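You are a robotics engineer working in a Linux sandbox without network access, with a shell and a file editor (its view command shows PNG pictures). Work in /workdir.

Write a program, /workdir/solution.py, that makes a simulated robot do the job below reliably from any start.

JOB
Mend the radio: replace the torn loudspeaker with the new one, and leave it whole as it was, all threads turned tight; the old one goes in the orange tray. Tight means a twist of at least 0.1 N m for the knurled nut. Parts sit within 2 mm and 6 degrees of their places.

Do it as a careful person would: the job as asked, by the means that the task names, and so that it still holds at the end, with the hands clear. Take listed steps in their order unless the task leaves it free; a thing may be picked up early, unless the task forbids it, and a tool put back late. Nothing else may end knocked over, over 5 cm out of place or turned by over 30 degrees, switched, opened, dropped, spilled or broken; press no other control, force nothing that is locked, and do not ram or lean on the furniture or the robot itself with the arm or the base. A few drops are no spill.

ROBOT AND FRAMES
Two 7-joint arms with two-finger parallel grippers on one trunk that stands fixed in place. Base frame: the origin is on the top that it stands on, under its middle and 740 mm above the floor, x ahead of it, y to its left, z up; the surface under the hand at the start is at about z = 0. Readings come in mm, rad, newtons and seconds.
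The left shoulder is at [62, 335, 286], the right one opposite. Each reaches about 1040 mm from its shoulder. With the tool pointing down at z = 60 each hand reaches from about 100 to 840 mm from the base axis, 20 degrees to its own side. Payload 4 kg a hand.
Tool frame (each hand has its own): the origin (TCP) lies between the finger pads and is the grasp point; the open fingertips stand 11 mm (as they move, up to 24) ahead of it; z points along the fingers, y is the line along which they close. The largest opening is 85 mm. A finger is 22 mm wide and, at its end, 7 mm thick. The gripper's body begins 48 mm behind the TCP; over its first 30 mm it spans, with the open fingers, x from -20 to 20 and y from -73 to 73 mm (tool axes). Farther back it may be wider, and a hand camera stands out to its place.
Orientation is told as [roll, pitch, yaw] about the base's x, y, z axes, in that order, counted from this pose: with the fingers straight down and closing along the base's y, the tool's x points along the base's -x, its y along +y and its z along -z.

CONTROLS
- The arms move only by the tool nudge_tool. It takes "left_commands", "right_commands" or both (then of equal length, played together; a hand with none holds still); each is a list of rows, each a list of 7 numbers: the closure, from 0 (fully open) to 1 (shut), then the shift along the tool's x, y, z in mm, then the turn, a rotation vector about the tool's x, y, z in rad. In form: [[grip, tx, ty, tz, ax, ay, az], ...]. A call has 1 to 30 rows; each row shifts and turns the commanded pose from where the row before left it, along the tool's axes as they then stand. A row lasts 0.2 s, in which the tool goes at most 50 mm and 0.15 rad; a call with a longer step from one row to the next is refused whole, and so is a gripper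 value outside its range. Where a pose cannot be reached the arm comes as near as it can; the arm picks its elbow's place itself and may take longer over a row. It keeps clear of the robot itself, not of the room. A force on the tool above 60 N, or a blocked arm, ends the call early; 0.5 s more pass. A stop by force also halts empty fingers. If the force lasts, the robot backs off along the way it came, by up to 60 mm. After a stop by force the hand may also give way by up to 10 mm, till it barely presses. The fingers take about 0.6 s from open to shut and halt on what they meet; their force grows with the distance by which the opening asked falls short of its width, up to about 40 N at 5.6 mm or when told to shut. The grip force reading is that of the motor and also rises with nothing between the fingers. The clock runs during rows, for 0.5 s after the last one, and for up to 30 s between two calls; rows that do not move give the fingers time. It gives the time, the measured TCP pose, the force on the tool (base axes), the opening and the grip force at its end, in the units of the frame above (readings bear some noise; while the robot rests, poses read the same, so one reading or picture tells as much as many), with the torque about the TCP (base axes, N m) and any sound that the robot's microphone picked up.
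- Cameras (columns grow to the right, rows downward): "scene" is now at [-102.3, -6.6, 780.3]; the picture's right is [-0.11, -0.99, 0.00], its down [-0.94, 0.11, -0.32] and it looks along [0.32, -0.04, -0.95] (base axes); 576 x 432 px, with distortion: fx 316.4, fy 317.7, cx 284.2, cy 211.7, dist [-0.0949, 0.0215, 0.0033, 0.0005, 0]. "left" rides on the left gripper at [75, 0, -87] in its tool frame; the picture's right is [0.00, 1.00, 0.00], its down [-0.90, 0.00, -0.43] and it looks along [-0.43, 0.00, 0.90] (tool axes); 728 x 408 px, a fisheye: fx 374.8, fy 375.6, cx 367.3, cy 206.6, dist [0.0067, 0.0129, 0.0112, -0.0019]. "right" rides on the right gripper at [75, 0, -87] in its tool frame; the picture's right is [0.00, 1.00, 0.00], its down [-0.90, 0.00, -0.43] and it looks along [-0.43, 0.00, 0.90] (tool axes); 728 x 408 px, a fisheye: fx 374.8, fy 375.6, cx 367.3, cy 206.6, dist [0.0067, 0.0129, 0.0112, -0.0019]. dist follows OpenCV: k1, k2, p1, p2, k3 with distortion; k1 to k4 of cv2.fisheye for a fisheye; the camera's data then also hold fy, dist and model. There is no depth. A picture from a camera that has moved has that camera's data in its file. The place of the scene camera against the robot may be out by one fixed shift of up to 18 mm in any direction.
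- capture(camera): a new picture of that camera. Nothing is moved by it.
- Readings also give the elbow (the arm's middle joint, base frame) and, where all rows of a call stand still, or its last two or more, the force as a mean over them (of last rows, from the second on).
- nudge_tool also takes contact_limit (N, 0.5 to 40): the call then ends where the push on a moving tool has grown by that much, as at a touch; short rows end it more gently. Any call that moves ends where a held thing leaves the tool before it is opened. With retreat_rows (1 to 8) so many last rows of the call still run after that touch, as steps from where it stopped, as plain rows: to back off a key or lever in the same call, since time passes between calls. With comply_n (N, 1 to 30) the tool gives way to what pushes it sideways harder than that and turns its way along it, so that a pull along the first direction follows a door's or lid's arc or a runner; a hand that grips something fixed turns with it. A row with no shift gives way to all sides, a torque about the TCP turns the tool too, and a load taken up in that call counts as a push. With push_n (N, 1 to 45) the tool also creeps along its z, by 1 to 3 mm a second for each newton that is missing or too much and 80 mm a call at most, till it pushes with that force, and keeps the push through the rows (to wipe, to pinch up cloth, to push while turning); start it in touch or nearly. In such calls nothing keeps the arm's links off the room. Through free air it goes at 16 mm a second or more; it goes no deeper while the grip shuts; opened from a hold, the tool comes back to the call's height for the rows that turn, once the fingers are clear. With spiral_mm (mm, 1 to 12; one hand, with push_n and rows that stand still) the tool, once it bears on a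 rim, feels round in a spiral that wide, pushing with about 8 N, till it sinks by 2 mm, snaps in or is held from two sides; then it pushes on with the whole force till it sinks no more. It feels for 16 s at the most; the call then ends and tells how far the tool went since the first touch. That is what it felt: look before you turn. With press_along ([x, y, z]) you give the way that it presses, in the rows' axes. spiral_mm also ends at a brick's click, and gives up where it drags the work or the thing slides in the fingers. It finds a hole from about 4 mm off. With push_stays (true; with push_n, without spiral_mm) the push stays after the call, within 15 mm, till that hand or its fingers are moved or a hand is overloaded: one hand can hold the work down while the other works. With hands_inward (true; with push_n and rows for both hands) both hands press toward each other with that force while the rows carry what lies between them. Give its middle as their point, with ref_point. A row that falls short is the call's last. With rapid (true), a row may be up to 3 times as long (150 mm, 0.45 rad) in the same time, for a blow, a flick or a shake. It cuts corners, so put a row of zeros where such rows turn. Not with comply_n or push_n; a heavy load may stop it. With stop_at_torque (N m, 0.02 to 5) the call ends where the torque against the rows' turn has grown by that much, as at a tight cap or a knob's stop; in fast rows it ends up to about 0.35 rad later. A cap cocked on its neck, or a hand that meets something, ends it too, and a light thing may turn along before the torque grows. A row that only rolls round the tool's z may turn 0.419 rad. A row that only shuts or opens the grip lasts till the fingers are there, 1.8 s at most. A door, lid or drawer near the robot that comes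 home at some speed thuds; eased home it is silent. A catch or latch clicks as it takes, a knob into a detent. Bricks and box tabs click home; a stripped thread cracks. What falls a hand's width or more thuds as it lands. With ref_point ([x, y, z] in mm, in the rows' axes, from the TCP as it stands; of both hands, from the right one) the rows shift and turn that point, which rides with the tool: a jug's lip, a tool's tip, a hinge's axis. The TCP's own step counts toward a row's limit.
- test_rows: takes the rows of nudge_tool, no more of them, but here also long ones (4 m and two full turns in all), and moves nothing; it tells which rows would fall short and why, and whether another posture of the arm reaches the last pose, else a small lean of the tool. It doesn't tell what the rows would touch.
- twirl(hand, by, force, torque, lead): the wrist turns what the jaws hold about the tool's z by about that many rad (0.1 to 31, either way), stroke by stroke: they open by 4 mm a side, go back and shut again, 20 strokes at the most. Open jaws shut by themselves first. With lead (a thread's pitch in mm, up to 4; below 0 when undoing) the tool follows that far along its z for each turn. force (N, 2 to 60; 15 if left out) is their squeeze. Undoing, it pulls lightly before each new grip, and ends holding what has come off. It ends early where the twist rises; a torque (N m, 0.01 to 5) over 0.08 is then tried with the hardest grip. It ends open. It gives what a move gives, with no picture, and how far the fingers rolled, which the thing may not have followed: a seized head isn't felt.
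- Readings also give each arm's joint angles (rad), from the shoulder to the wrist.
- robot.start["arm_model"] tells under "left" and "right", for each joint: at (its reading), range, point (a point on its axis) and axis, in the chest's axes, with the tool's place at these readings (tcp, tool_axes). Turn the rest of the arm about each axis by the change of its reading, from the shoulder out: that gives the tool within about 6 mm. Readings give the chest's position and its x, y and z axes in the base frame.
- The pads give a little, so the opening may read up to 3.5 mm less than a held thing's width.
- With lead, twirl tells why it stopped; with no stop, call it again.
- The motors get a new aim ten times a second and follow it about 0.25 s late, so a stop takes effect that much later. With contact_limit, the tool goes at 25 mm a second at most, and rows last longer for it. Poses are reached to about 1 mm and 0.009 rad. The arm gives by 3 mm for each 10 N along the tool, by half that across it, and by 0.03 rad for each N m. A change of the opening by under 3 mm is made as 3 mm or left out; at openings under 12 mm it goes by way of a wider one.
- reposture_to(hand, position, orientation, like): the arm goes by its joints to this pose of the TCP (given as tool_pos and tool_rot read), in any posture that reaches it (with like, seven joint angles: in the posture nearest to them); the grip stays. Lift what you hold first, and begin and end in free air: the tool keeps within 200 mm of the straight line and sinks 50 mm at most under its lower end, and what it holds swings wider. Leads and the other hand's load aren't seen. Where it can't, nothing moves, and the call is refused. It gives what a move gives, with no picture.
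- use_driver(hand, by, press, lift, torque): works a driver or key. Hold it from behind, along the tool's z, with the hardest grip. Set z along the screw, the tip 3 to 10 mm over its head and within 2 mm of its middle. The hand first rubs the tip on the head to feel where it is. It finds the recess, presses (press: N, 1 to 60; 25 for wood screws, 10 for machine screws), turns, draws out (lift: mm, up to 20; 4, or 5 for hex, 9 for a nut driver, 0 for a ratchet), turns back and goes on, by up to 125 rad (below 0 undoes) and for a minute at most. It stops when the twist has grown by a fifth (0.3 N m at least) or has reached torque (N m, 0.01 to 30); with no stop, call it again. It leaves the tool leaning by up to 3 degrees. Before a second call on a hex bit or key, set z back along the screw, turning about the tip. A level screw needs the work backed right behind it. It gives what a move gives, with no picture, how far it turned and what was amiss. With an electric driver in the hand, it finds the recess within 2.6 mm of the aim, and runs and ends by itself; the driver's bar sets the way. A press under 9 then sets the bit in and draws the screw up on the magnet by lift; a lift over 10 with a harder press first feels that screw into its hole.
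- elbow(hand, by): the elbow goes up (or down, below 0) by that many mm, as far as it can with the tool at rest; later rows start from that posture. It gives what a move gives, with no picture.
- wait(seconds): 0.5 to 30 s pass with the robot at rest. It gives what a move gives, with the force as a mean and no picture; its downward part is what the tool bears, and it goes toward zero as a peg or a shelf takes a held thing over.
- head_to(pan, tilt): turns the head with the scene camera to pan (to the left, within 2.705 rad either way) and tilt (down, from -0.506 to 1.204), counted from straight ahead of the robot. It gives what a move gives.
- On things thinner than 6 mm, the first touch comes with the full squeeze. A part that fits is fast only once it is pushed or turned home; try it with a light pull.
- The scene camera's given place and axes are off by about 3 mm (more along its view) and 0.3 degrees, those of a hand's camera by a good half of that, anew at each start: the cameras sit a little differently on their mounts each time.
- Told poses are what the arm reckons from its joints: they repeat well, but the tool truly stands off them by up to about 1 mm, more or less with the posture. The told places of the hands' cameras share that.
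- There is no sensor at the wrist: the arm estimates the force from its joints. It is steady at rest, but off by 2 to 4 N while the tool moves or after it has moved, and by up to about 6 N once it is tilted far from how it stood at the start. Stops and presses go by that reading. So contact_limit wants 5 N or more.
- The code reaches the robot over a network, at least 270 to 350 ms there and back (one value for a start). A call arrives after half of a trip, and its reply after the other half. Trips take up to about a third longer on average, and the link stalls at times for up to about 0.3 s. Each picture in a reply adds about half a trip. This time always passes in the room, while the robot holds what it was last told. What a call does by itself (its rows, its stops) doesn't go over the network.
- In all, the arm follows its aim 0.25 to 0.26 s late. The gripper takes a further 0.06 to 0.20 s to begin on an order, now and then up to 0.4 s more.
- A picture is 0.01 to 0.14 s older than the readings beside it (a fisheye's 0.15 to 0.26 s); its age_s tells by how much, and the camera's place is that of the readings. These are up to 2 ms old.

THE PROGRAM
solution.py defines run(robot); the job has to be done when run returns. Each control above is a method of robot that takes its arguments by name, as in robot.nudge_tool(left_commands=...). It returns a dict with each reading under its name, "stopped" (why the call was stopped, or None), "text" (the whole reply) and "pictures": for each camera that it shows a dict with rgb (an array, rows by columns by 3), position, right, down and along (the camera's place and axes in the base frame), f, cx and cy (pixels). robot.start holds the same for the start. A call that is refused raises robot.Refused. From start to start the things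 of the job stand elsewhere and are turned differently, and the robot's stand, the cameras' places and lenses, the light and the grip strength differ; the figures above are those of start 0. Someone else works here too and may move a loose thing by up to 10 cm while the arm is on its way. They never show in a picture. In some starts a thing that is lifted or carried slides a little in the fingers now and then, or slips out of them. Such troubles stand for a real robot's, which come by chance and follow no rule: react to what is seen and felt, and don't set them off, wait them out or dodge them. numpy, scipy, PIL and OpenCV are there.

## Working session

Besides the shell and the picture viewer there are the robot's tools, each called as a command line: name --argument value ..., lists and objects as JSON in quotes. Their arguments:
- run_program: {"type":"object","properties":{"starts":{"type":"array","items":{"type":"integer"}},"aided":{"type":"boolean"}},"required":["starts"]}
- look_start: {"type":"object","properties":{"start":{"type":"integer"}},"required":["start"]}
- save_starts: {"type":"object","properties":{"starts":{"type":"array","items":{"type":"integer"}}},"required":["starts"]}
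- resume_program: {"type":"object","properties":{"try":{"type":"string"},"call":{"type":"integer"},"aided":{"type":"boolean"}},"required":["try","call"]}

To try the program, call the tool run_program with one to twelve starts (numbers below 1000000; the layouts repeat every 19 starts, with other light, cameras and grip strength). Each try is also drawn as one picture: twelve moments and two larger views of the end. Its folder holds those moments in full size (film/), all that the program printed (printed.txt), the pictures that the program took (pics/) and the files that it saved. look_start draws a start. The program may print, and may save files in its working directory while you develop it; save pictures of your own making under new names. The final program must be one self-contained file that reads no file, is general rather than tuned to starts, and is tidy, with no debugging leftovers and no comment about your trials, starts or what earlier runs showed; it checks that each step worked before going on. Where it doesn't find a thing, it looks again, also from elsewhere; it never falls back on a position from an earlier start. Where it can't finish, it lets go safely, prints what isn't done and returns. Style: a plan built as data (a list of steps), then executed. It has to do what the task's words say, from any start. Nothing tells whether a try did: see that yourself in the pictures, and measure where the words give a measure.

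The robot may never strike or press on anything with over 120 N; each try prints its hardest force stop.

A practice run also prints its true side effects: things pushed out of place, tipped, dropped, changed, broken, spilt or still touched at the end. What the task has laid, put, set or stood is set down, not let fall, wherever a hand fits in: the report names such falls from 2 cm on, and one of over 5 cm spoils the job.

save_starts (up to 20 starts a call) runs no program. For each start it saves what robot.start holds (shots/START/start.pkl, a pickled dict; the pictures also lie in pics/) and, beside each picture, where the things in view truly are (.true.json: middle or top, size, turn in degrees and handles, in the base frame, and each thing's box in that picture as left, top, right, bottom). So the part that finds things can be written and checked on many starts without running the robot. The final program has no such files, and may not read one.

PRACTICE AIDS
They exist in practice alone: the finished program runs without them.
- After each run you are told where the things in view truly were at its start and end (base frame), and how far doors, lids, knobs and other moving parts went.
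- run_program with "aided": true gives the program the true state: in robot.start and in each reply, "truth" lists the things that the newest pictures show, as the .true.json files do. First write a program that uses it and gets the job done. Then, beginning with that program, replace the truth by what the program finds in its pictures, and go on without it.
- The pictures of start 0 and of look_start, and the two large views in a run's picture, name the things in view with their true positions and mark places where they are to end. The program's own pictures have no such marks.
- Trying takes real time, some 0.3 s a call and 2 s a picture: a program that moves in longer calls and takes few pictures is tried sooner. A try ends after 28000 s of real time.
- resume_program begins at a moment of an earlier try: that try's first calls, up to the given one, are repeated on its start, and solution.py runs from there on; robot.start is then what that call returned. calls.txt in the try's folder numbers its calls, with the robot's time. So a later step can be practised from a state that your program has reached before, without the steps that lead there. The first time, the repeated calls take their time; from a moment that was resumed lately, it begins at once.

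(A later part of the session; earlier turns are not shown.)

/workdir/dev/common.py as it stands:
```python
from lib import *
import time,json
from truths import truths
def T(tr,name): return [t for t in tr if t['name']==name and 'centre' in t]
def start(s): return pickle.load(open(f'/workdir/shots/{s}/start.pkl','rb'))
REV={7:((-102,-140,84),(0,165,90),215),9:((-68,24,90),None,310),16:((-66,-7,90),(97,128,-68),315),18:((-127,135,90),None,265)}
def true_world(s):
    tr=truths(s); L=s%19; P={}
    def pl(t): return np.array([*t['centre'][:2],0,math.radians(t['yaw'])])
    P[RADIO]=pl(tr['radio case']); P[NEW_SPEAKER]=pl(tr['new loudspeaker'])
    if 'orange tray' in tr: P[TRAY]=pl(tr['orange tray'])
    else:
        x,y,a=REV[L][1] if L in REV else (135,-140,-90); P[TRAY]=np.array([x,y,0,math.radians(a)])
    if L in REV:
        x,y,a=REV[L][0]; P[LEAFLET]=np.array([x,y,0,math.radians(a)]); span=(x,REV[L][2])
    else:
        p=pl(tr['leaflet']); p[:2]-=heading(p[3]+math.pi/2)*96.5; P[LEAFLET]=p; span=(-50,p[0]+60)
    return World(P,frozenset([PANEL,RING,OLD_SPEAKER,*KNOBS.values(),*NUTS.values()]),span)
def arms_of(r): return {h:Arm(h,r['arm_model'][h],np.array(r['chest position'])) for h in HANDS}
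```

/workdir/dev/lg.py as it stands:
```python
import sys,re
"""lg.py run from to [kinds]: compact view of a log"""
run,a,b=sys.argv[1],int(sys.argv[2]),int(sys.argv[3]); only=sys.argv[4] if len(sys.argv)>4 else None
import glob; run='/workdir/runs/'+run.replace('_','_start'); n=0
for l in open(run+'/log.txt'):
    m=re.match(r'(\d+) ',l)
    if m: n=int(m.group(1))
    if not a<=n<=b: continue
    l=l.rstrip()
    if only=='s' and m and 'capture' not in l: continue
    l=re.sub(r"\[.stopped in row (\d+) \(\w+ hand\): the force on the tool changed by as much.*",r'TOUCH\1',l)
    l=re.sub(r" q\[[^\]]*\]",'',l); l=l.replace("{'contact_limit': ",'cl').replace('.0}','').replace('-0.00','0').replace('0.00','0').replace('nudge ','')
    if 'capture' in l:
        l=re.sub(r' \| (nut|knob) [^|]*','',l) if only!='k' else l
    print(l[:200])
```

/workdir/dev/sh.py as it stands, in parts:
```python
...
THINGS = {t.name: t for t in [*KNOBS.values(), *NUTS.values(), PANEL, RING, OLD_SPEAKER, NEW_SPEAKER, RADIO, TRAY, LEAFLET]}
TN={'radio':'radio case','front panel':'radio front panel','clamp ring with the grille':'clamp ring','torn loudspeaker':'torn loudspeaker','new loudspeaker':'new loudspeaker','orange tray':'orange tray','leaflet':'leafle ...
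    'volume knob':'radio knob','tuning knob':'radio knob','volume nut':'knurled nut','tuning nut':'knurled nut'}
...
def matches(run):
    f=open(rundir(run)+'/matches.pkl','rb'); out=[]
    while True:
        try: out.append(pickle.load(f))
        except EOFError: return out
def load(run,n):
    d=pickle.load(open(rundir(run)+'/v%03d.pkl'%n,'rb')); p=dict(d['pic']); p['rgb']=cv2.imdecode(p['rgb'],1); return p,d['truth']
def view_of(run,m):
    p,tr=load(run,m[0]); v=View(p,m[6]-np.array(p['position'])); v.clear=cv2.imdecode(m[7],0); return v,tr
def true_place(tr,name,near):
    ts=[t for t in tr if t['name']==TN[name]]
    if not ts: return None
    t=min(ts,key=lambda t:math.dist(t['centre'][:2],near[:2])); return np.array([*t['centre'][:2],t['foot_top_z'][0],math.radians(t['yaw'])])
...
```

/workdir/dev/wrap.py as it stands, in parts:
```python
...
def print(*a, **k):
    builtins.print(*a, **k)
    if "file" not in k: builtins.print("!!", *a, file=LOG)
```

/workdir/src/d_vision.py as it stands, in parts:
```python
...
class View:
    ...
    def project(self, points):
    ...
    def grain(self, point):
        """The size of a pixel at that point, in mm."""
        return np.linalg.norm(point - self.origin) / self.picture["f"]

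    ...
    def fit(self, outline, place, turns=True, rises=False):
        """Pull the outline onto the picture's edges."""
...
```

View /workdir/runs/027_start0/film.png

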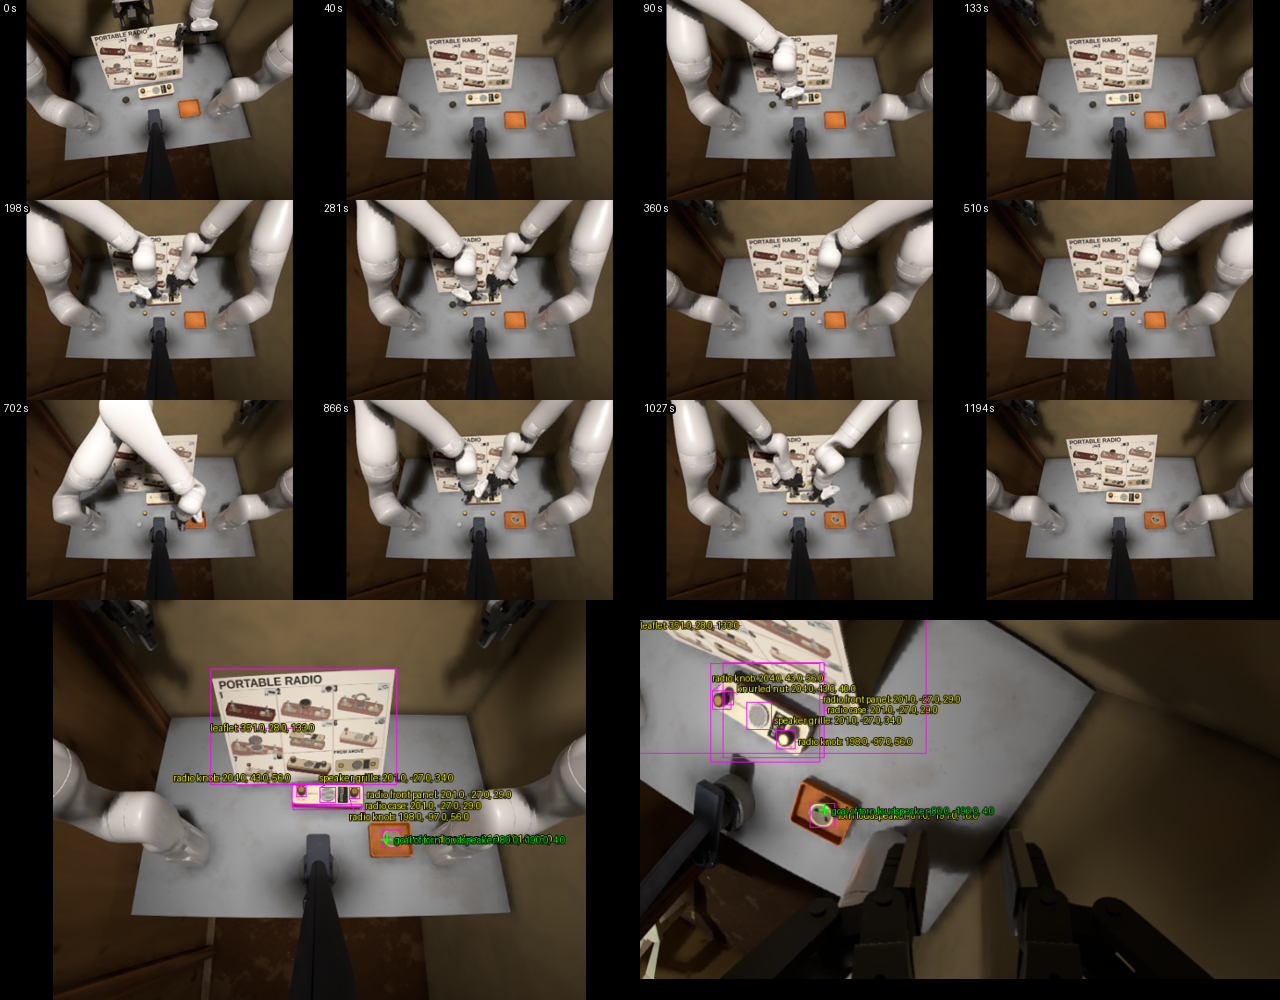

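```bash
cd /workdir && grep "^==\|^!!" runs/027_start0/log.txt | cut -c1-120; python3 dev/lg.py 027_1 0 30 s; ls runs/027_start0 | grep -v "^v[0-9]\|^state"
```

```text
== 0 move the arms out of the way (after call 0, t 0)
== 1 find the radio, the tray and the new loudspeaker (after call 6, t 20)
== 2 set the radio where both hands can work on it (after call 10, t 28)
== 3 true up the left hand's camera (after call 10, t 28)
== 4 true up the right hand's camera (after call 18, t 52)
== 5 bring the new loudspeaker within reach (after call 26, t 75)
== 6 pull off the volume knob (after call 26, t 75)
== 7 pull off the tuning knob (after call 43, t 127)
== 8 unscrew the volume nut (after call 60, t 176)
== 9 unscrew the tuning nut (after call 109, t 349)
== 10 lift off the front panel (after call 158, t 521)
== 11 lift out the clamp ring with the grille (after call 169, t 554)
== 12 lay the torn loudspeaker in the tray (after call 178, t 575)
== 13 seat the new loudspeaker (after call 188, t 600)
== 14 put back the clamp ring with the grille (after call 202, t 635)
== 15 put back the front panel (after call 217, t 668)
== 16 set the volume nut on its shaft (after call 231, t 696)
!! While trying to set the volume nut on its shaft: the radio is not to be seen where it was.
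== 17 turn the volume nut tight (after call 258, t 756)
== 18 set the tuning nut on its shaft (after call 313, t 922)
== 19 turn the tuning nut tight (after call 327, t 954)
== 20 press on the volume knob (after call 376, t 1115)
== 21 press on the tuning knob (after call 391, t 1150)
== 22 put the radio back in its place (after call 406, t 1186)
== 23 take the hands clear (after call 406, t 1186)
!! all done, t 1193.4 calls 408
== 0 move the arms out of the way (after call 0, t 0)
== 1 find the radio, the tray and the new loudspeaker (after call 6, t 20)
8 capture scene case 103,25 z0 y-85 | loudspeaker 106,203 z0 y-56 | grille 103,25 z28 y-85 | panel 103,25 z22 y-85| knob 97,95 z48 y-85| knob 109,-45 z48 y-85
    see leaflet r220 guess [330.0 0.0 0.0 -1.57] -> [279.1 3.3 0.0 -1.40] (-80.1) score 0.59 seen 1.00
    see leaflet r220 guess [-150.0 0.0 0.0 1.57] -> [65.3 166.3 0.0 2.07] (118.4) score 0.04 seen 0.92
    see orange tray r340 guess [130.0 0.0 0.0 0] -> [155.8 -212.3 0.0 -0.09] (-5.4) score 0.63 seen 1.00
    see radio r340 guess [130.0 0.0 0.0 0] -> [110.0 26.6 0.0 -1.48] (-84.7) score 0.74 seen 0.83
    see new loudspeaker r340 guess [130.0 0.0 0.0 0] -> [112.9 208.3 0.0 0] (0.0) score 0.75 seen 1.00
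10 capture right case 103,25 z0 y-85 | loudspeaker 106,203 z0 y-56 | grille 103,25 z28 y-85 | panel 103,25 z22 y-85| knob 97,95 z48 y-85| knob 109,-45 z48 y-85 | tray 148,-211 z0 y174
    see radio r9 guess [110.0 26.6 0.0 -1.48] -> [103.6 25.0 0.0 -1.48] (-85.0) score 0.74 seen 0.61
== 2 set the radio where both hands can work on it (after call 10, t 28)
12 capture right case 103,25 z0 y-85 | loudspeaker 106,203 z0 y-56 | grille 103,25 z28 y-85 | panel 103,25 z22 y-85| knob 97,95 z48 y-85| knob 109,-45 z48 y-85 | tray 148,-211 z0 y174
    see radio r9 guess [103.6 25.0 0.0 -1.48] -> [105.0 29.1 0.0 -1.49] (-85.3) score 0.41 seen 0.80
    see radio r30 guess [103.6 25.0 0.0 -1.48] -> [96.1 27.5 0.0 -1.62] (-92.7) score 0.31 seen 0.79
    see radio r120 guess [103.6 25.0 0.0 -1.48] -> [111.8 -52.1 0.0 -4.63] (-265.2) score 0.45 seen 0.61
!! While trying to set the radio where both hands can work on it: the radio is not to be seen where it was.
16 capture right case 103,25 z0 y-85 | loudspeaker 106,203 z0 y-56 | grille 103,25 z28 y-85 | panel 103,25 z22 y-85| knob 97,95 z48 y-85| knob 109,-45 z48 y-85 | tray 148,-211 z0 y174
    see radio r9 guess [103.6 25.0 0.0 -1.48] -> [103.7 24.9 0.0 -1.48] (-85.0) score 0.74 seen 0.60
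18 capture right case 103,25 z0 y-85 | loudspeaker 106,203 z0 y-56 | grille 103,25 z28 y-85 | panel 103,25 z22 y-85| knob 97,95 z48 y-85| knob 109,-45 z48 y-85 | tray 148,-211 z0 y174
    see radio r9 guess [103.7 24.9 0.0 -1.48] -> [104.8 29.4 0.0 -1.49] (-85.2) score 0.37 seen 0.81
    see radio r30 guess [103.7 24.9 0.0 -1.48] -> [113.1 29.0 0.0 -1.37] (-78.7) score 0.30 seen 0.84
    see radio r120 guess [103.7 24.9 0.0 -1.48] -> [111.5 -51.8 0.0 1.65] (94.7) score 0.46 seen 0.61
!! While trying to set the radio where both hands can work on it: the radio is not to be seen where it was.
22 capture right case 103,25 z0 y-85 | loudspeaker 106,203 z0 y-56 | grille 103,25 z28 y-85 | panel 103,25 z22 y-85| knob 97,95 z48 y-85| knob 109,-45 z48 y-85 | tray 148,-211 z0 y174
    see radio r9 guess [103.7 24.9 0.0 -1.48] -> [103.8 24.9 0.0 -1.48] (-85.0) score 0.76 seen 0.61
24 capture right case 103,25 z0 y-85 | loudspeaker 106,203 z0 y-56 | grille 103,25 z28 y-85 | panel 103,25 z22 y-85| knob 97,95 z48 y-85| knob 109,-45 z48 y-85 | tray 148,-211 z0 y174
    see radio r9 guess [103.8 24.9 0.0 -1.48] -> [105.1 28.3 0.0 -1.49] (-85.3) score 0.44 seen 0.80
    see radio r30 guess [103.8 24.9 0.0 -1.48] -> [105.2 28.0 0.0 -1.49] (-85.3) score 0.45 seen 0.80
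    see radio r120 guess [103.8 24.9 0.0 -1.48] -> [105.2 28.0 0.0 -1.49] (-85.3) score 0.45 seen 0.80
!! While trying to set the radio where both hands can work on it: the radio is not to be seen where it was.
28 capture right case 103,25 z0 y-85 | loudspeaker 106,203 z0 y-56 | grille 103,25 z28 y-85 | panel 103,25 z22 y-85| knob 97,95 z48 y-85| knob 109,-45 z48 y-85 | tray 148,-211 z0 y174
    see radio r9 guess [103.8 24.9 0.0 -1.48] -> [103.8 24.4 0.0 -1.48] (-85.0) score 0.74 seen 0.63
30 capture right case 103,25 z0 y-85 | loudspeaker 106,203 z0 y-56 | grille 103,25 z28 y-85 | panel 103,25 z22 y-85| knob 97,95 z48 y-85| knob 109,-45 z48 y-85 | tray 148,-211 z0 y174
    see radio r9 guess [103.8 24.4 0.0 -1.48] -> [104.7 28.8 0.0 -1.49] (-85.2) score 0.40 seen 0.80
    see radio r30 guess [103.8 24.4 0.0 -1.48] -> [104.9 27.6 0.0 -1.49] (-85.3) score 0.40 seen 0.80
    see radio r120 guess [103.8 24.4 0.0 -1.48] -> [111.4 -52.3 0.0 -4.63] (-265.4) score 0.47 seen 0.62
!! While trying to set the radio where both hands can work on it: the radio is not to be seen where it was.
!! FAILED at 2 set the radio where both hands can work on it call 30
calls.txt
film
film.png
log.txt
matches.pkl
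pics
printed.txt
solution.py
```

```bash
cd /workdir/dev && python3 sh.py 027_1 12 && python3 lg.py 027_0 231 258 s | cut -c1-150; python3 lg.py 027_15 295 330 k | grep -v "^[0-9]* t" | cut -c1-170
```

```text
== 16 set the volume nut on its shaft (after call 231, t 696)
233 capture left case 199,-27 z0 y-87 | loudspeaker 199,-28 z4 y-168 | ring 199,-28 z27 y-87 | grille 199,-28 z28 y-88 | panel 199,-27 z22 y-87| knob 
    see volume nut r9 guess [73.5 -105.2 0.0 0.51] -> [75.0 -106.7 0.0 0.51] (29.4) score 0.62 seen 1.00
238 capture left case 199,-27 z0 y-87 | loudspeaker 199,-28 z4 y-168 | ring 199,-28 z27 y-87 | grille 199,-28 z28 y-88 | panel 199,-27 z22 y-87| knob 
    see volume nut r6 guess [196.5 43.0 70.5 0.57] -> [196.9 42.6 70.5 0.57] (32.5) score 0.62 seen 0.78
    see radio r9 guess [198.9 -27.1 0.0 -1.52] -> [199.9 -26.8 0.0 -1.52] (-87.1) score 0.79 seen 0.09
    see radio r30 guess [198.9 -27.1 0.0 -1.52] -> [198.5 1.3 0.0 -1.52] (-87.1) score 0.17 seen 0.51
    see radio r120 guess [198.9 -27.1 0.0 -1.52] -> [194.2 88.3 0.0 -1.52] (-87.2) score 0.36 seen 0.42
!! While trying to set the volume nut on its shaft: the radio is not to be seen where it was.
246 capture right case 199,-27 z0 y-87 | loudspeaker 199,-28 z4 y-168 | grille 199,-28 z28 y-88 | panel 199,-27 z22 y-87| knob 119,-75 z0 y-105| knob 
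    see radio r9 guess [198.9 -27.1 0.0 -1.52] -> [198.8 -28.6 0.0 -1.52] (-87.3) score 0.82 seen 0.92
248 capture right case 199,-27 z0 y-87 | loudspeaker 199,-28 z4 y-168 | grille 199,-28 z28 y-88 | panel 199,-27 z22 y-87| knob 119,-75 z0 y-105| knob 
    see volume nut r9 guess [193.6 104.9 0.0 0.53] -> [193.8 103.6 0.0 0.53] (30.2) score 0.63 seen 1.00
253 capture right case 199,-27 z0 y-87 | loudspeaker 199,-28 z4 y-168 | grille 199,-28 z28 y-88 | panel 199,-27 z22 y-87| knob 119,-75 z0 y-105| knob 
    see volume nut r6 guess [195.7 41.2 70.6 0.58] -> [195.8 41.6 70.6 0.58] (33.2) score 0.60 seen 0.81
    see radio r9 guess [198.8 -28.6 0.0 -1.52] -> [198.6 -28.9 0.0 -1.53] (-87.7) score 0.53 seen 0.30
    see radio r30 guess [198.8 -28.6 0.0 -1.52] -> [199.3 -28.9 0.0 -1.52] (-87.1) score 0.57 seen 0.27
    see radio r120 guess [198.8 -28.6 0.0 -1.52] -> [199.3 -28.9 0.0 -1.52] (-87.1) score 0.57 seen 0.27
== 17 turn the volume nut tight (after call 258, t 756)
== 18 set the tuning nut on its shaft (after call 309, t 907)
313 capture right case 264,-93 z0 y-92 | loudspeaker 264,-93 z4 y55 | grille 264,-94 z28 y-92 | panel 265,-93 z22 y-92 | nut 266,-23 z36 y-66 | knob 283,61 z0 y-105 | nut
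    see tuning nut r9 guess [87.6 89.3 0.0 0] -> [82.3 84.4 0.0 0] (-0.0) score 0.30 seen 1.00
    see tuning nut r30 guess [87.6 89.3 0.0 0] -> [61.0 71.7 0.0 0] (-0.0) score 0.37 seen 1.00
    see tuning nut r120 guess [87.6 89.3 0.0 0] -> [62.6 140.9 0.0 0] (-0.0) score 0.35 seen 1.00
!! While trying to set the tuning nut on its shaft: the tuning nut is not to be seen where it was.
317 capture right case 264,-93 z0 y-92 | loudspeaker 264,-93 z4 y55 | grille 264,-94 z28 y-92 | panel 265,-93 z22 y-92 | nut 266,-23 z36 y-66 | knob 283,61 z0 y-105 | nut
    see tuning nut r9 guess [87.6 89.3 0.0 0] -> [87.6 89.3 0.0 0] (-0.0) score 0 seen 0
    see tuning nut r30 guess [87.6 89.3 0.0 0] -> [87.6 89.3 0.0 0] (-0.0) score 0 seen 0
    see tuning nut r120 guess [87.6 89.3 0.0 0] -> [91.4 -3.4 0.0 0] (-0.0) score 0.67 seen 1.00
!! While trying to set the tuning nut on its shaft: no hand can carry the tuning nut from where it is.
!! While trying to set the tuning nut on its shaft: no hand can carry the tuning nut from where it is.
!! While trying to set the tuning nut on its shaft: no hand can carry the tuning nut from where it is.
!! FAILED at 18 set the tuning nut on its shaft call 319
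```

View /tmp/o.png

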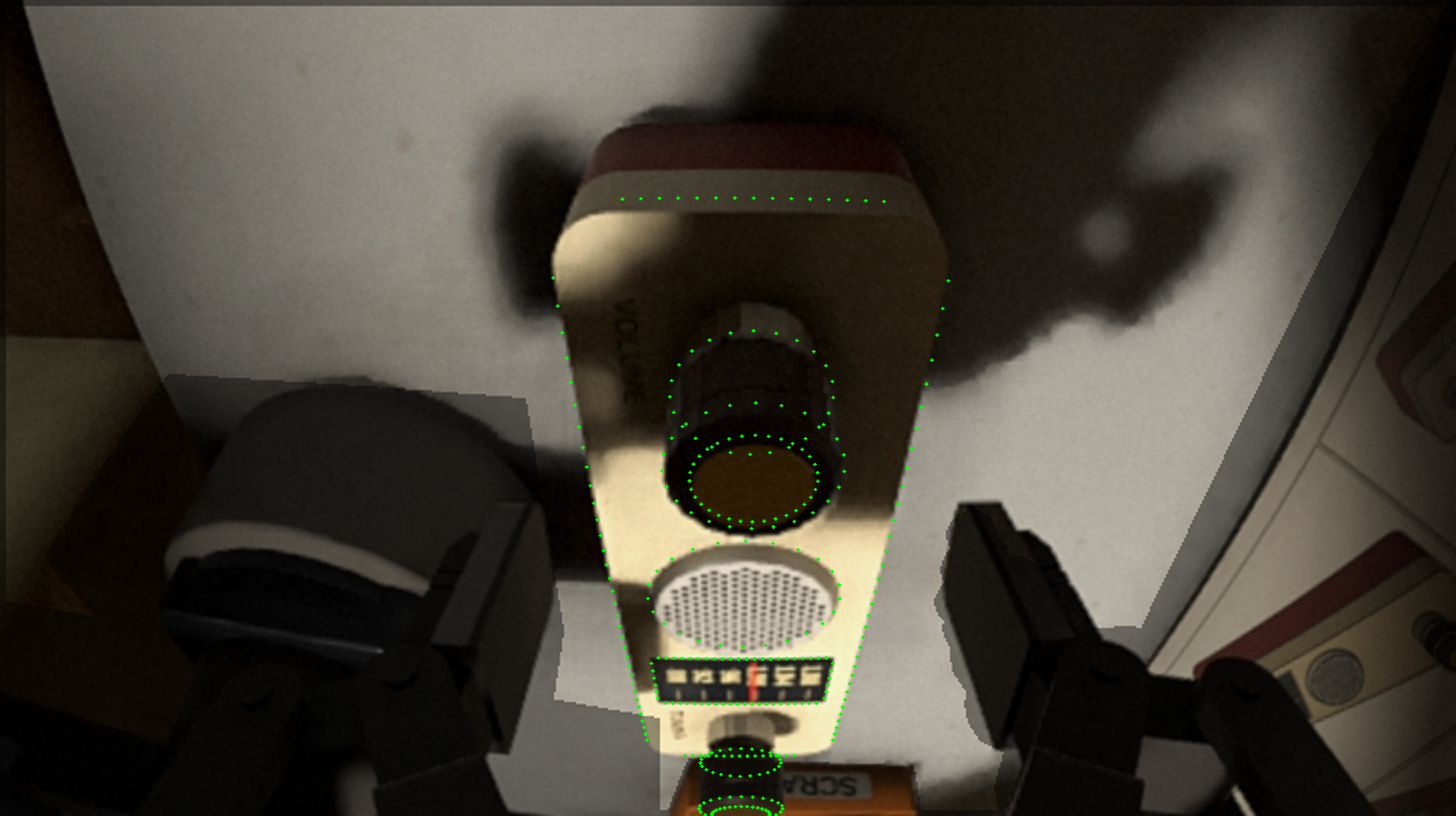

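```bash
cd /workdir && grep "capture" runs/027_start15/log.txt | awk '{printf "%s %s:", $1,$3; n=split($0,a,"|"); for(i=1;i<=n;i++) if (a[i] ~ /nut/) printf "%s|", a[i]; print ""}' | tail -22; grep "^==" runs/027_start15/log.txt | tail -11; python3 dev/lg.py 027_15 305 313
```

```text
36 right: nut 262,-28 z36 y-90 | nut 263,-168 z36 y-90 |
40 left: nut 262,-28 z36 y-90 | nut 263,-168 z36 y-90 |
57 right: nut 262,-27 z36 y-90 | nut 263,-167 z36 y-90 |
74 left: nut 262,-27 z36 y-89 | nut 264,-167 z36 y-89 |
123 right: nut 268,136 z0 y31 | nut 264,-166 z36 y-89 |
125 right: nut 268,136 z0 y31 | nut 264,-166 z36 y-89 |
174 left: nut 268,136 z0 y31 | nut 89,90 z0 y75 |
183 left: nut 268,136 z0 y31 | nut 89,90 z0 y75 |
192 left: nut 268,136 z0 y31 | nut 89,90 z0 y75 |
197 left: nut 268,136 z0 y31 | nut 89,90 z0 y75 |
204 right: nut 268,136 z0 y31 | nut 89,90 z0 y75 |
209 right: nut 268,136 z0 y31 | nut 89,90 z0 y75 |
218 left: nut 268,136 z0 y31 | nut 89,90 z0 y75 |
224 left: nut 268,136 z0 y31 | nut 89,90 z0 y75 |
231 left: nut 268,136 z0 y31 | nut 89,90 z0 y75 |
233 left: nut 268,136 z0 y31 | nut 89,90 z0 y75 |
238 left: nut 268,136 z0 y31 | nut 89,90 z0 y75 |
245 left: nut 268,136 z0 y31 | nut 89,90 z0 y75 |
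250 left: nut 261,-25 z71 y32 | nut 89,90 z0 y75 |
257 left: nut 263,-26 z42 y45 | nut 89,90 z0 y75 |
313 right: nut 266,-23 z36 y-66 | nut 91,-1 z0 y68 |
317 right: nut 266,-23 z36 y-66 | nut 91,-6 z0 y68 |
== 8 unscrew the volume nut (after call 70, t 200)
== 9 unscrew the tuning nut (after call 119, t 372)
== 10 lift off the front panel (after call 170, t 541)
== 11 lift out the clamp ring with the grille (after call 181, t 574)
== 12 lay the torn loudspeaker in the tray (after call 190, t 594)
== 13 seat the new loudspeaker (after call 200, t 618)
== 14 put back the clamp ring with the grille (after call 214, t 650)
== 15 put back the front panel (after call 229, t 683)
== 16 set the volume nut on its shaft (after call 243, t 710)
== 17 turn the volume nut tight (after call 255, t 736)
== 18 set the tuning nut on its shaft (after call 309, t 907)
305 t893 l 9r cl6 [262.7 -26.1 68.5 0.01 0 1.05] F[1.4 0.6 1.6] Mz0.22 w12.0 TOUCH9
306 t894 l 1r  [261.8 -26.4 98.2 0.01 0.01 1.05] F[-0.4 0.2 -0.2] Mz-0.04 w12.4
307 t896 r 2r  [280.9 -136.4 103.3 0.22 -0.26 1.55] F[0.0 -0.5 -2.5] Mz-0.34 w0.0
308 t898 r 6r  [280.6 -136.3 240.2 0 0 1.58] F[1.1 2.1 -3.3] Mz-0.08 w30.0
309 t907 repos r 0r  [360.2 -320.1 419.5 0 0 -2.62] F[2.4 -0.7 -1.7] Mz-0.20 w30.0
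== 18 set the tuning nut on its shaft (after call 309, t 907)
310 t909 l 4r  [261.9 -25.9 239.5 0 0 1.05] F[0.0 -1.3 0.9] Mz-0.14 w30.4
311 t914 repos l 0r  [359.3 320.2 419.8 0 0 2.62] F[-1.0 0.1 0.0] Mz0.06 w30.4
312 t918 r 17r  [88.3 89.0 65.3 0 0 -1.05] F[-0.7 -0.2 -4.4] Mz-0.03 w30.0
313 capture right case 264,-93 z0 y-92 | loudspeaker 264,-93 z4 y55 | grille 264,-94 z28 y-92 | panel 265,-93 z22 y-92| knob 283,61 z0 y-105| knob 328,-299 z0 y-75 | loudspeaker 183,58 z4 y-96 | tray 
    see tuning nut r9 guess [87.6 89.3 0.0 0] -> [82.3 84.4 0.0 0] (-0.0) score 0.30 seen 1.00
    see tuning nut r30 guess [87.6 89.3 0.0 0] -> [61.0 71.7 0.0 0] (-0.0) score 0.37 seen 1.00
    see tuning nut r120 guess [87.6 89.3 0.0 0] -> [62.6 140.9 0.0 0] (-0.0) score 0.35 seen 1.00
!! While trying to set the tuning nut on its shaft: the tuning nut is not to be seen where it was.
```

```bash
cd /workdir && python3 dev/lg.py 027_0 262 312 | cut -c1-130 | awk 'NR<8 || NR>27'; grep -h -o "heard[^]']*" runs/027_start*/log.txt | sort | uniq -c; cd dev; python3 sh.py 027_0 238 027_0 $(python3 lg.py 027_0 376 391 s | grep capture | cut -d' ' -f1 | head -2) 027_15 313
```

```text
262 capture left case 199,-28 z0 y-87 | loudspeaker 199,-28 z4 y-169 | grille 199,-28 z28 y-88 | panel 199,-28 z22 y-88| knob 119,
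    see radio r9 guess [198.6 -28.9 0.0 -1.53] -> [200.3 -27.7 0.0 -1.53] (-87.7) score 0.58 seen 0.60
263 t771 r 18r  [218.3 -68.4 99.6 0.23 -0.25 1.58] F[-1.6 -0.2 -0.5] Mz-0.14 w0.0
264 t774 r 14r cl6 [218.7 -68.1 61.7 0.22 -0.26 1.58] F[-0.8 -0.6 1.9] Mz-0.11 w0.0 TOUCH14
265 t776 r 1r  [218.7 -67.8 61.2 0.22 -0.26 1.58] F[-1.6 -0.7 10.3] Mz-0.13 w0.0
266 t779 l 10r cl6 [196.8 42.4 61.8 0 0 1.08] F[0.1 0.6 -2.0] Mz0.03 w27.9
267 t780 l 1r  [196.8 42.4 61.8 0 0 1.08] F[0.1 0.5 -2.0] Mz0.03 w27.9
288 t866 l 10r  [197.4 41.8 61.6 0 0 1.10] F[-0.8 0.6 -0.1] Mz0.08 w27.9
289 t870 l 10r  [197.5 41.6 61.7 0 0 1.09] F[-1.9 0.6 -0.2] Mz0.03 w27.9
290 t874 l 10r  [197.2 41.8 61.3 0 0 1.09] F[-0.9 -0.2 -0.8] Mz-0.05 w27.9
291 t878 l 10r  [197.9 41.1 61.4 0 0 1.09] F[0.1 0.3 -0.2] Mz0.03 w27.9
292 t880 l 4r  [197.3 42.7 61.0 0 0 0.11] F[-1.1 2.6 -0.1] Mz-0.08 w20.0
293 t882 l 1r  [197.4 42.8 61.0 0 0 -0.08] F[-0.3 3.8 0.4] Mz0.04 w20.0
294 t882 l 1r  [197.8 42.9 61.0 0 0 -0.28] F[-3.1 3.2 0.1] Mz0.13 w20.0
295 t884 l 1r  [197.9 42.9 61.1 0 0 -0.48] F[-1.1 3.7 -1.1] Mz0.10 w20.0
296 t886 l 5r  [197.2 41.4 61.5 0 0 1.09] F[-0.2 0.3 -0.4] Mz-0.06 w27.5
297 t888 l 4r  [197.8 42.5 61.7 0 0 0.13] F[-0.6 3.1 2.7] Mz0.31 w20.0
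298 t889 l 1r  [197.1 42.8 61.5 0.01 0 -0.08] F[-1.0 2.3 2.0] Mz0.27 w20.5
299 t890 l 1r  [196.8 43.6 61.6 0 0.01 -0.28] F[0.0 3.7 0.4] Mz0.12 w20.0
300 t891 l 1r  [197.8 43.8 61.7 0 0 -0.48] F[-0.3 4.1 1.3] Mz0.24 w18.7
301 t894 l 5r  [197.9 41.3 62.1 0.01 0 1.09] F[-1.1 0.6 -1.4] Mz0.01 w27.9
302 t896 l 4r  [196.9 42.9 62.0 0 0 0.12] F[-0.5 2.5 -2.1] Mz0.19 w20.5
303 t897 l 1r  [196.6 43.4 62.1 0.01 0 -0.08] F[-3.8 3.2 0.2] Mz0.02 w19.6
304 t898 l 1r  [197.8 44.0 62.0 0.01 0 -0.27] F[-0.1 4.8 1.0] Mz0.26 w18.7
305 t899 l 1r  [198.6 44.9 62.0 0.01 0 -0.47] F[0.1 4.6 1.1] Mz0.33 w19.6
306 t902 l 5r  [198.2 40.9 61.8 0 0.01 1.10] F[1.3 -0.9 -2.0] Mz0.07 w28.8
307 t903 l 1r  [197.3 41.9 77.2 0 0 1.09] F[-1.5 -0.4 -1.1] Mz-0.09 w28.4
308 t904 l 1r  [197.4 41.8 77.0 0 0 1.09] F[-1.5 -0.4 -1.0] Mz-0.09 w12.3
309 t907 l 9r cl6 [197.4 42.2 68.1 -0.01 0 1.08] F[-1.5 0.3 0.6] Mz0.08 w12.3 TOUCH9
310 t908 l 1r  [197.5 42.1 97.2 -0.01 0 1.08] F[0.2 -0.1 0.3] Mz-0.09 w12.3
311 t910 r 2r  [218.3 -68.2 103.1 0.22 -0.26 1.58] F[-0.4 0.7 -0.8] Mz-0.13 w0.0
312 t912 r 6r  [218.7 -67.6 239.8 0.01 -0.01 1.60] F[-2.4 0.2 -1.5] Mz0.03 w29.9
      6 heard: pop
      4 heard: snap
```

View /tmp/o.png

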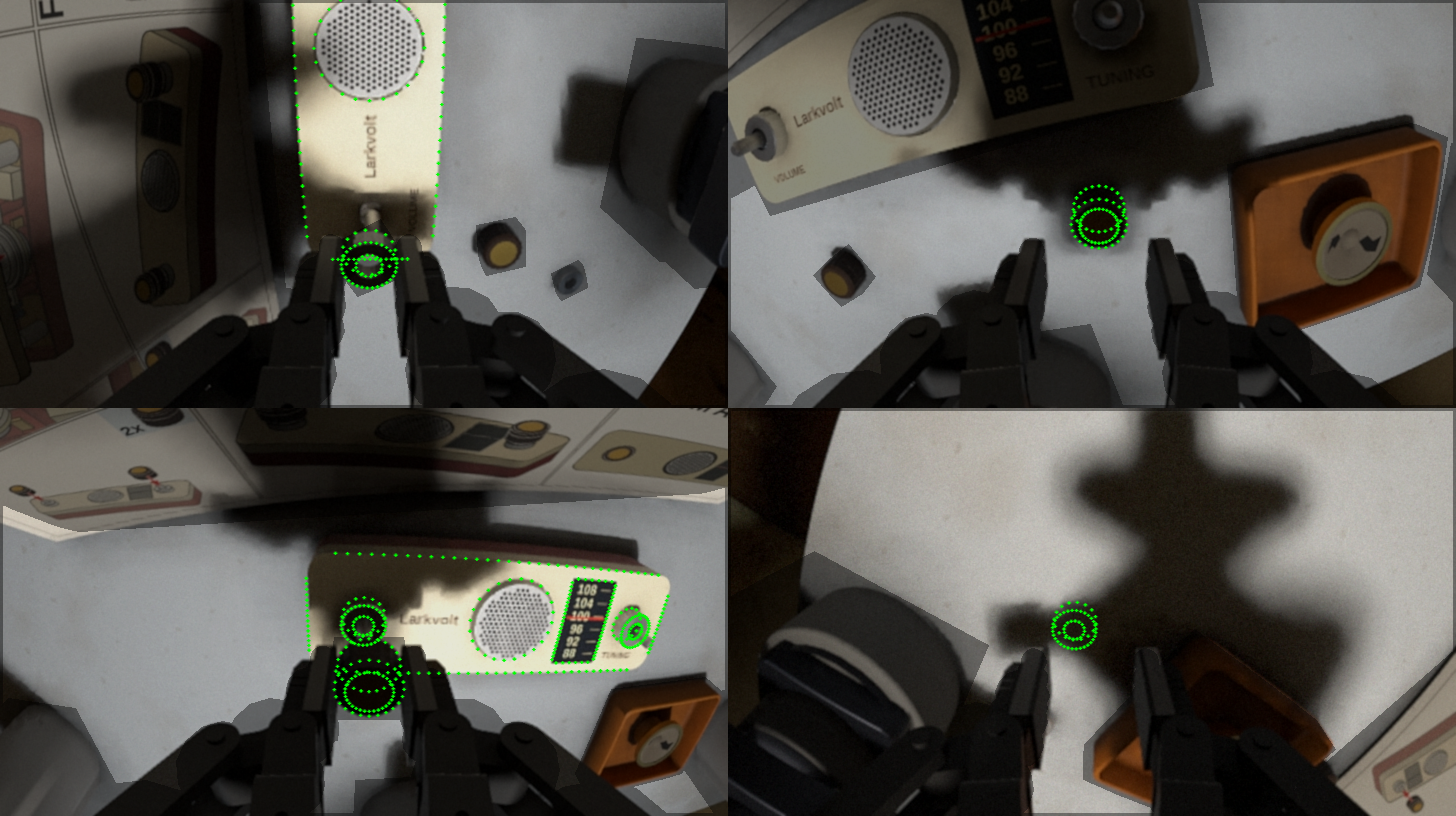

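```bash
cd /workdir/dev && cat > z1.py <<'E'
from sh import *
tiles=[]
for run in ('027_0','027_7','027_15'):
    for m in matches(run):
        if 'knob' in m[1] or (m[1]=='radio' and m[4]<10):
            v,tr=view_of(run,m)
            for t in tr:
                if t['name']=='radio knob':
                    c=np.array(t['centre'])+(0,0,6); u=v.project(c); g=v.grain(c)
                    if g<0.31 and 60<u[0]<660 and 60<u[1]<340:
                        r=int(17/g); im=v.rgb[int(u[1])-r:int(u[1])+r,int(u[0])-r:int(u[0])+r]
                        if im.size and im.shape[0]==im.shape[1]: tiles.append((g,np.percentile(im,70),cv2.resize(np.clip((im/np.percentile(im,97))**0.6*255,0,255).astype(np.uint8),(300,300),interpolation=cv2.INTER_CUBIC)))
tiles=[t[2] for t in sorted(tiles,key=lambda t:-t[1])][:12]; print(len(tiles))
tiles+=[tiles[0]*0]*(-len(tiles)%4)
cv2.imwrite('/tmp/o.png',np.vstack([np.hstack(tiles[i:i+4]) for i in range(0,len(tiles),4)])[:,:,::-1])
E
python3 z1.py; python3 - <<'E'
import json,glob
f=sorted(glob.glob('/workdir/shots/0/**/*.true.json',recursive=True))[0]
d=json.load(open(f)); d=d if isinstance(d,list) else d.get('things',d)
for t in d:
    if 'knob' in str(t.get('name')) or 'nut' in str(t.get('name')): print(json.dumps(t)[:600])
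E
```

```text
6
{"name": "knurled nut", "centre": [191.0, 45.0, 40.0], "size": [19.0, 19.0, 8.0], "yaw": -87.0, "tilt": 0, "foot_top_z": [36.0, 44.0]}
{"name": "radio knob", "centre": [191.0, 45.0, 56.0], "size": [24.0, 24.0, 16.0], "yaw": -87.0, "tilt": 0, "foot_top_z": [48.0, 64.0], "box": [369, -86, 395, -57]}
{"name": "knurled nut", "centre": [198.0, -95.0, 40.0], "size": [19.0, 19.0, 8.0], "yaw": -87.0, "tilt": 0, "foot_top_z": [36.0, 44.0], "box": [238, -59, 252, -42]}
{"name": "radio knob", "centre": [198.0, -95.0, 56.0], "size": [24.0, 24.0, 16.0], "yaw": -87.0, "tilt": 0, "foot_top_z": [48.0, 64.0], "box": [218, -71, 252, -40]}
```

View /tmp/o.png

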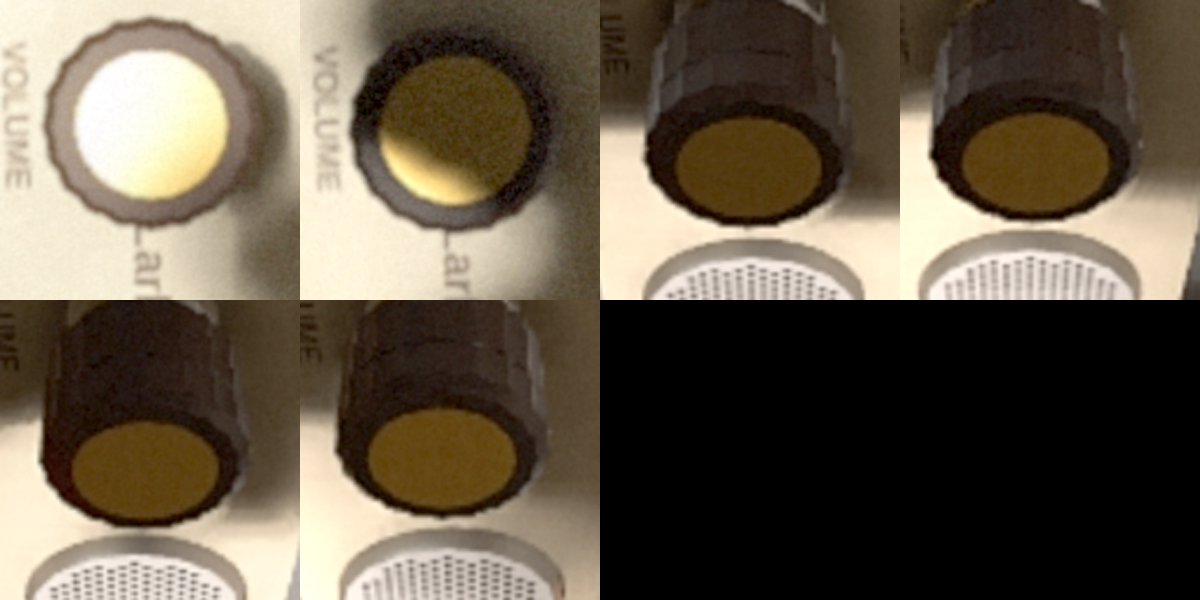

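```bash
cd /workdir/dev && cat > hs.py <<'E'
"""held sightings: measured less meant, in the camera's frame (forward, sideways), and truth"""
from sh import *
for run in sys.argv[1:]:
    for m in matches(run):
        if m[4]==6.0:
            v,tr=view_of(run,m); fw=-v.axes[:2,1]/np.linalg.norm(v.axes[:2,1]); sd=np.array([fw[1],-fw[0]]); d=m[8]-m[3]; t=true_place(tr,m[1],m[3]); th=THINGS[m[1]]
            r=v.fit(th.outline,m[8],th.period>0,True); e=r.place-m[3]; tilt=min([(math.dist(x['centre'][:2],m[3][:2]),x['tilt']) for x in tr if x['name']==TN[m[1]]],default=(0,-1))[1]
            print(f"{run}:{m[0]} {m[1][:12]:12s} fw {d[:2]@-fw:+.1f} sd {d[:2]@sd:+.1f} yaw {math.degrees(d[3]):+.1f} sc {m[9]:.2f} seen {m[10]:.2f} | free z: fw {e[:2]@-fw:+.1f} z {e[2]:+.1f} sc {r.score:.2f} | true z {(t-m[3])[2] if t is not None else 99:+.1f} tilt {tilt}")
E
python3 hs.py 027_0 027_7 027_15; python3 ev.py 027_0 027_7 027_15 | cut -c1-260; for s in 0 7; do python3 lg.py 027_$s 188 420 | grep "cl6.*TOUCH" | cut -c1-70 | awk '{printf "%s:%s ", $1, $8}'; echo; done
```

```text
027_0:197 new loudspea fw -0.4 sd -0.0 yaw +0.0 sc 0.69 seen 0.92 | free z: fw -0.3 z -0.1 sc 0.69 | true z -0.1 tilt 0
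027_0:212 clamp ring w fw +0.4 sd -0.6 yaw +0.2 sc 0.76 seen 0.96 | free z: fw +0.0 z +0.6 sc 0.82 | true z +0.1 tilt 0
027_0:226 front panel  fw -0.3 sd -0.2 yaw +0.1 sc 0.76 seen 0.65 | free z: fw -0.5 z +0.4 sc 0.79 | true z -0.6 tilt 1
027_0:238 volume nut   fw -0.4 sd -0.4 yaw +0.0 sc 0.62 seen 0.78 | free z: fw -0.8 z +0.5 sc 0.62 | true z -0.5 tilt 0
027_0:253 volume nut   fw -0.4 sd +0.1 yaw +0.0 sc 0.60 seen 0.81 | free z: fw -0.8 z +0.7 sc 0.60 | true z +0.4 tilt 0
027_0:322 tuning nut   fw +0.7 sd +0.4 yaw +0.0 sc 0.62 seen 0.92 | free z: fw +1.3 z -0.7 sc 0.61 | true z +0.5 tilt 0
027_0:385 volume knob  fw +0.2 sd +0.5 yaw +0.0 sc 0.64 seen 0.83 | free z: fw +0.1 z +0.1 sc 0.65 | true z -0.1 tilt 1
027_0:400 tuning knob  fw +0.9 sd +1.4 yaw +0.0 sc 0.64 seen 0.87 | free z: fw +1.0 z -0.1 sc 0.64 | true z +0.8 tilt 0
027_7:211 new loudspea fw -0.3 sd -0.4 yaw +0.0 sc 0.59 seen 0.92 | free z: fw -0.1 z -0.3 sc 0.60 | true z -0.5 tilt 0
027_7:224 clamp ring w fw +0.1 sd -0.4 yaw +0.1 sc 0.59 seen 0.98 | free z: fw +0.4 z -0.6 sc 0.63 | true z +0.5 tilt 0
027_7:240 front panel  fw -0.2 sd +0.2 yaw +0.2 sc 0.63 seen 0.65 | free z: fw -0.4 z +0.6 sc 0.69 | true z +0.0 tilt 0
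027_7:252 volume nut   fw +0.5 sd +0.1 yaw +0.0 sc 0.66 seen 0.89 | free z: fw +0.5 z +0.1 sc 0.66 | true z +0.6 tilt 1
027_7:267 volume nut   fw -0.8 sd +0.5 yaw +0.0 sc 0.46 seen 0.92 | free z: fw -1.5 z +0.9 sc 0.45 | true z -0.2 tilt 1
027_7:330 tuning nut   fw -0.3 sd +0.0 yaw +0.0 sc 0.48 seen 0.78 | free z: fw -0.0 z -0.4 sc 0.45 | true z +0.0 tilt 0
027_7:391 volume knob  fw +0.6 sd +0.3 yaw +0.0 sc 0.55 seen 0.86 | free z: fw +1.8 z -1.4 sc 0.55 | true z -0.3 tilt 0
027_7:404 tuning knob  fw -0.9 sd +0.4 yaw +0.0 sc 0.54 seen 0.79 | free z: fw -0.6 z -0.4 sc 0.53 | true z -0.1 tilt 1
027_15:209 new loudspea fw -0.8 sd +1.0 yaw +0.0 sc 0.59 seen 0.90 | free z: fw -0.6 z -0.3 sc 0.59 | true z -0.7 tilt 1
027_15:224 clamp ring w fw -0.9 sd +1.4 yaw -0.5 sc 0.78 seen 0.94 | free z: fw -1.0 z +0.2 sc 0.78 | true z -1.3 tilt 1
027_15:238 front panel  fw +1.0 sd +1.9 yaw -0.2 sc 0.59 seen 0.65 | free z: fw +0.6 z +1.0 sc 0.77 | true z +0.7 tilt 0
027_15:250 volume nut   fw -0.2 sd -0.1 yaw +0.0 sc 0.64 seen 0.92 | free z: fw -2.4 z +2.8 sc 0.64 | true z +0.7 tilt 1
radio+panel          n 62 score min 0.39 med 0.66 seen min 0.09 far -0.4±1.3 side ±1.4 max 4.6 yaw ±0.3 false max 0.51 low [('027_7:34', 0.39, 0.97), ('027_7:36', 0.4, 0.89)] bad [('027_7:36', 0.4, 3.0), ('027_7:38', 0.41, 1.3), ('027_15:10', 0.71, -2.7), ('02
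radio open           n 15 score min 0.48 med 0.63 seen min 0.35 far +0.2±1.0 side ±1.0 max 2.7 yaw ±0.2 false max 0.51 low [('027_7:211', 0.48, 0.48), ('027_7:233', 0.57, 0.9)] bad []
orange tray          n  3 score min 0.61 med 0.67 seen min 0.50 far +0.6±0.6 side ±0.4 max 1.9 yaw ±0.2 false max 0.27 low [('027_7:199', 0.61, 0.58), ('027_15:197', 0.67, 0.5)] bad []
new loudspea         n  3 score min 0.80 med 0.80 seen min 1.00 far -0.0±1.7 side ±0.6 max 2.3 yaw ±0.0 false max 0.27 low [('027_15:204', 0.8, 1.0), ('027_7:206', 0.8, 1.0)] bad []
new loudspea held    n  3 score min 0.61 med 0.61 seen min 0.87 far -0.1±1.5 side ±0.5 max 2.1 yaw ±0.0 false max 0.26 low [('027_15:209', 0.61, 0.9), ('027_7:211', 0.61, 0.87)] bad []
clamp ring w         n  3 score min 0.66 med 0.70 seen min 1.00 far +0.2±0.5 side ±0.6 max 1.3 yaw ±0.3 false max 0.48 low [('027_7:218', 0.66, 1.0), ('027_0:206', 0.7, 1.0)] bad []
clamp ring w held    n  3 score min 0.59 med 0.75 seen min 0.94 far +0.3±0.5 side ±0.6 max 1.0 yaw ±0.5 false max 0.57 low [('027_7:224', 0.59, 0.98), ('027_0:212', 0.75, 0.96)] bad []
front panel          n  3 score min 0.69 med 0.82 seen min 0.83 far +0.3±0.5 side ±1.3 max 2.2 yaw ±0.2 false max 0.24 low [('027_7:235', 0.69, 0.83), ('027_0:221', 0.82, 0.83)] bad []
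front panel held     n  3 score min 0.59 med 0.63 seen min 0.65 far +1.1±0.7 side ±0.9 max 2.7 yaw ±0.1 false max 0.31 low [('027_15:238', 0.59, 0.65), ('027_7:240', 0.63, 0.65)] bad []
nut                  n  9 score min 0.44 med 0.59 seen min 0.07 far +0.8±1.2 side ±2.0 max 6.1 yaw ±0.0 false max 0.29 low [('027_15:313', 0.44, 0.07), ('027_7:247', 0.49, 1.0)] bad [('027_15:313', 0.44, 2.9)]
nut held             n  7 score min 0.44 med 0.59 seen min 0.79 far +0.9±0.7 side ±0.8 max 1.8 yaw ±0.0 false max 0.35 low [('027_7:267', 0.44, 0.92), ('027_7:330', 0.47, 0.82)] bad []
knob                 n  4 score min 0.52 med 0.63 seen min 1.00 far +0.2±0.4 side ±1.0 max 1.7 yaw ±0.0 false max 0.19 low [('027_7:399', 0.52, 1.0), ('027_0:380', 0.58, 1.0)] bad []
knob held            n  4 score min 0.55 med 0.60 seen min 0.79 far +0.4±0.5 side ±0.8 max 1.7 yaw ±0.0 false max 0.37 low [('027_7:391', 0.55, 0.83), ('027_7:404', 0.55, 0.79)] bad []
200:45.2 207:18.4 215:48.1 229:45.6 240:25.8 256:68.3 264:61.7 309:68.1 325:68.0 331:61.8 372:68.0 388:75.8 403:76.3 
188:21.3 200:44.8 214:44.5 227:47.9 243:44.1 254:26.3 270:68.0 276:61.6 317:68.0 333:67.8 339:61.8 380:67.9 394:75.8 407:75.2 417:27.6 
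```

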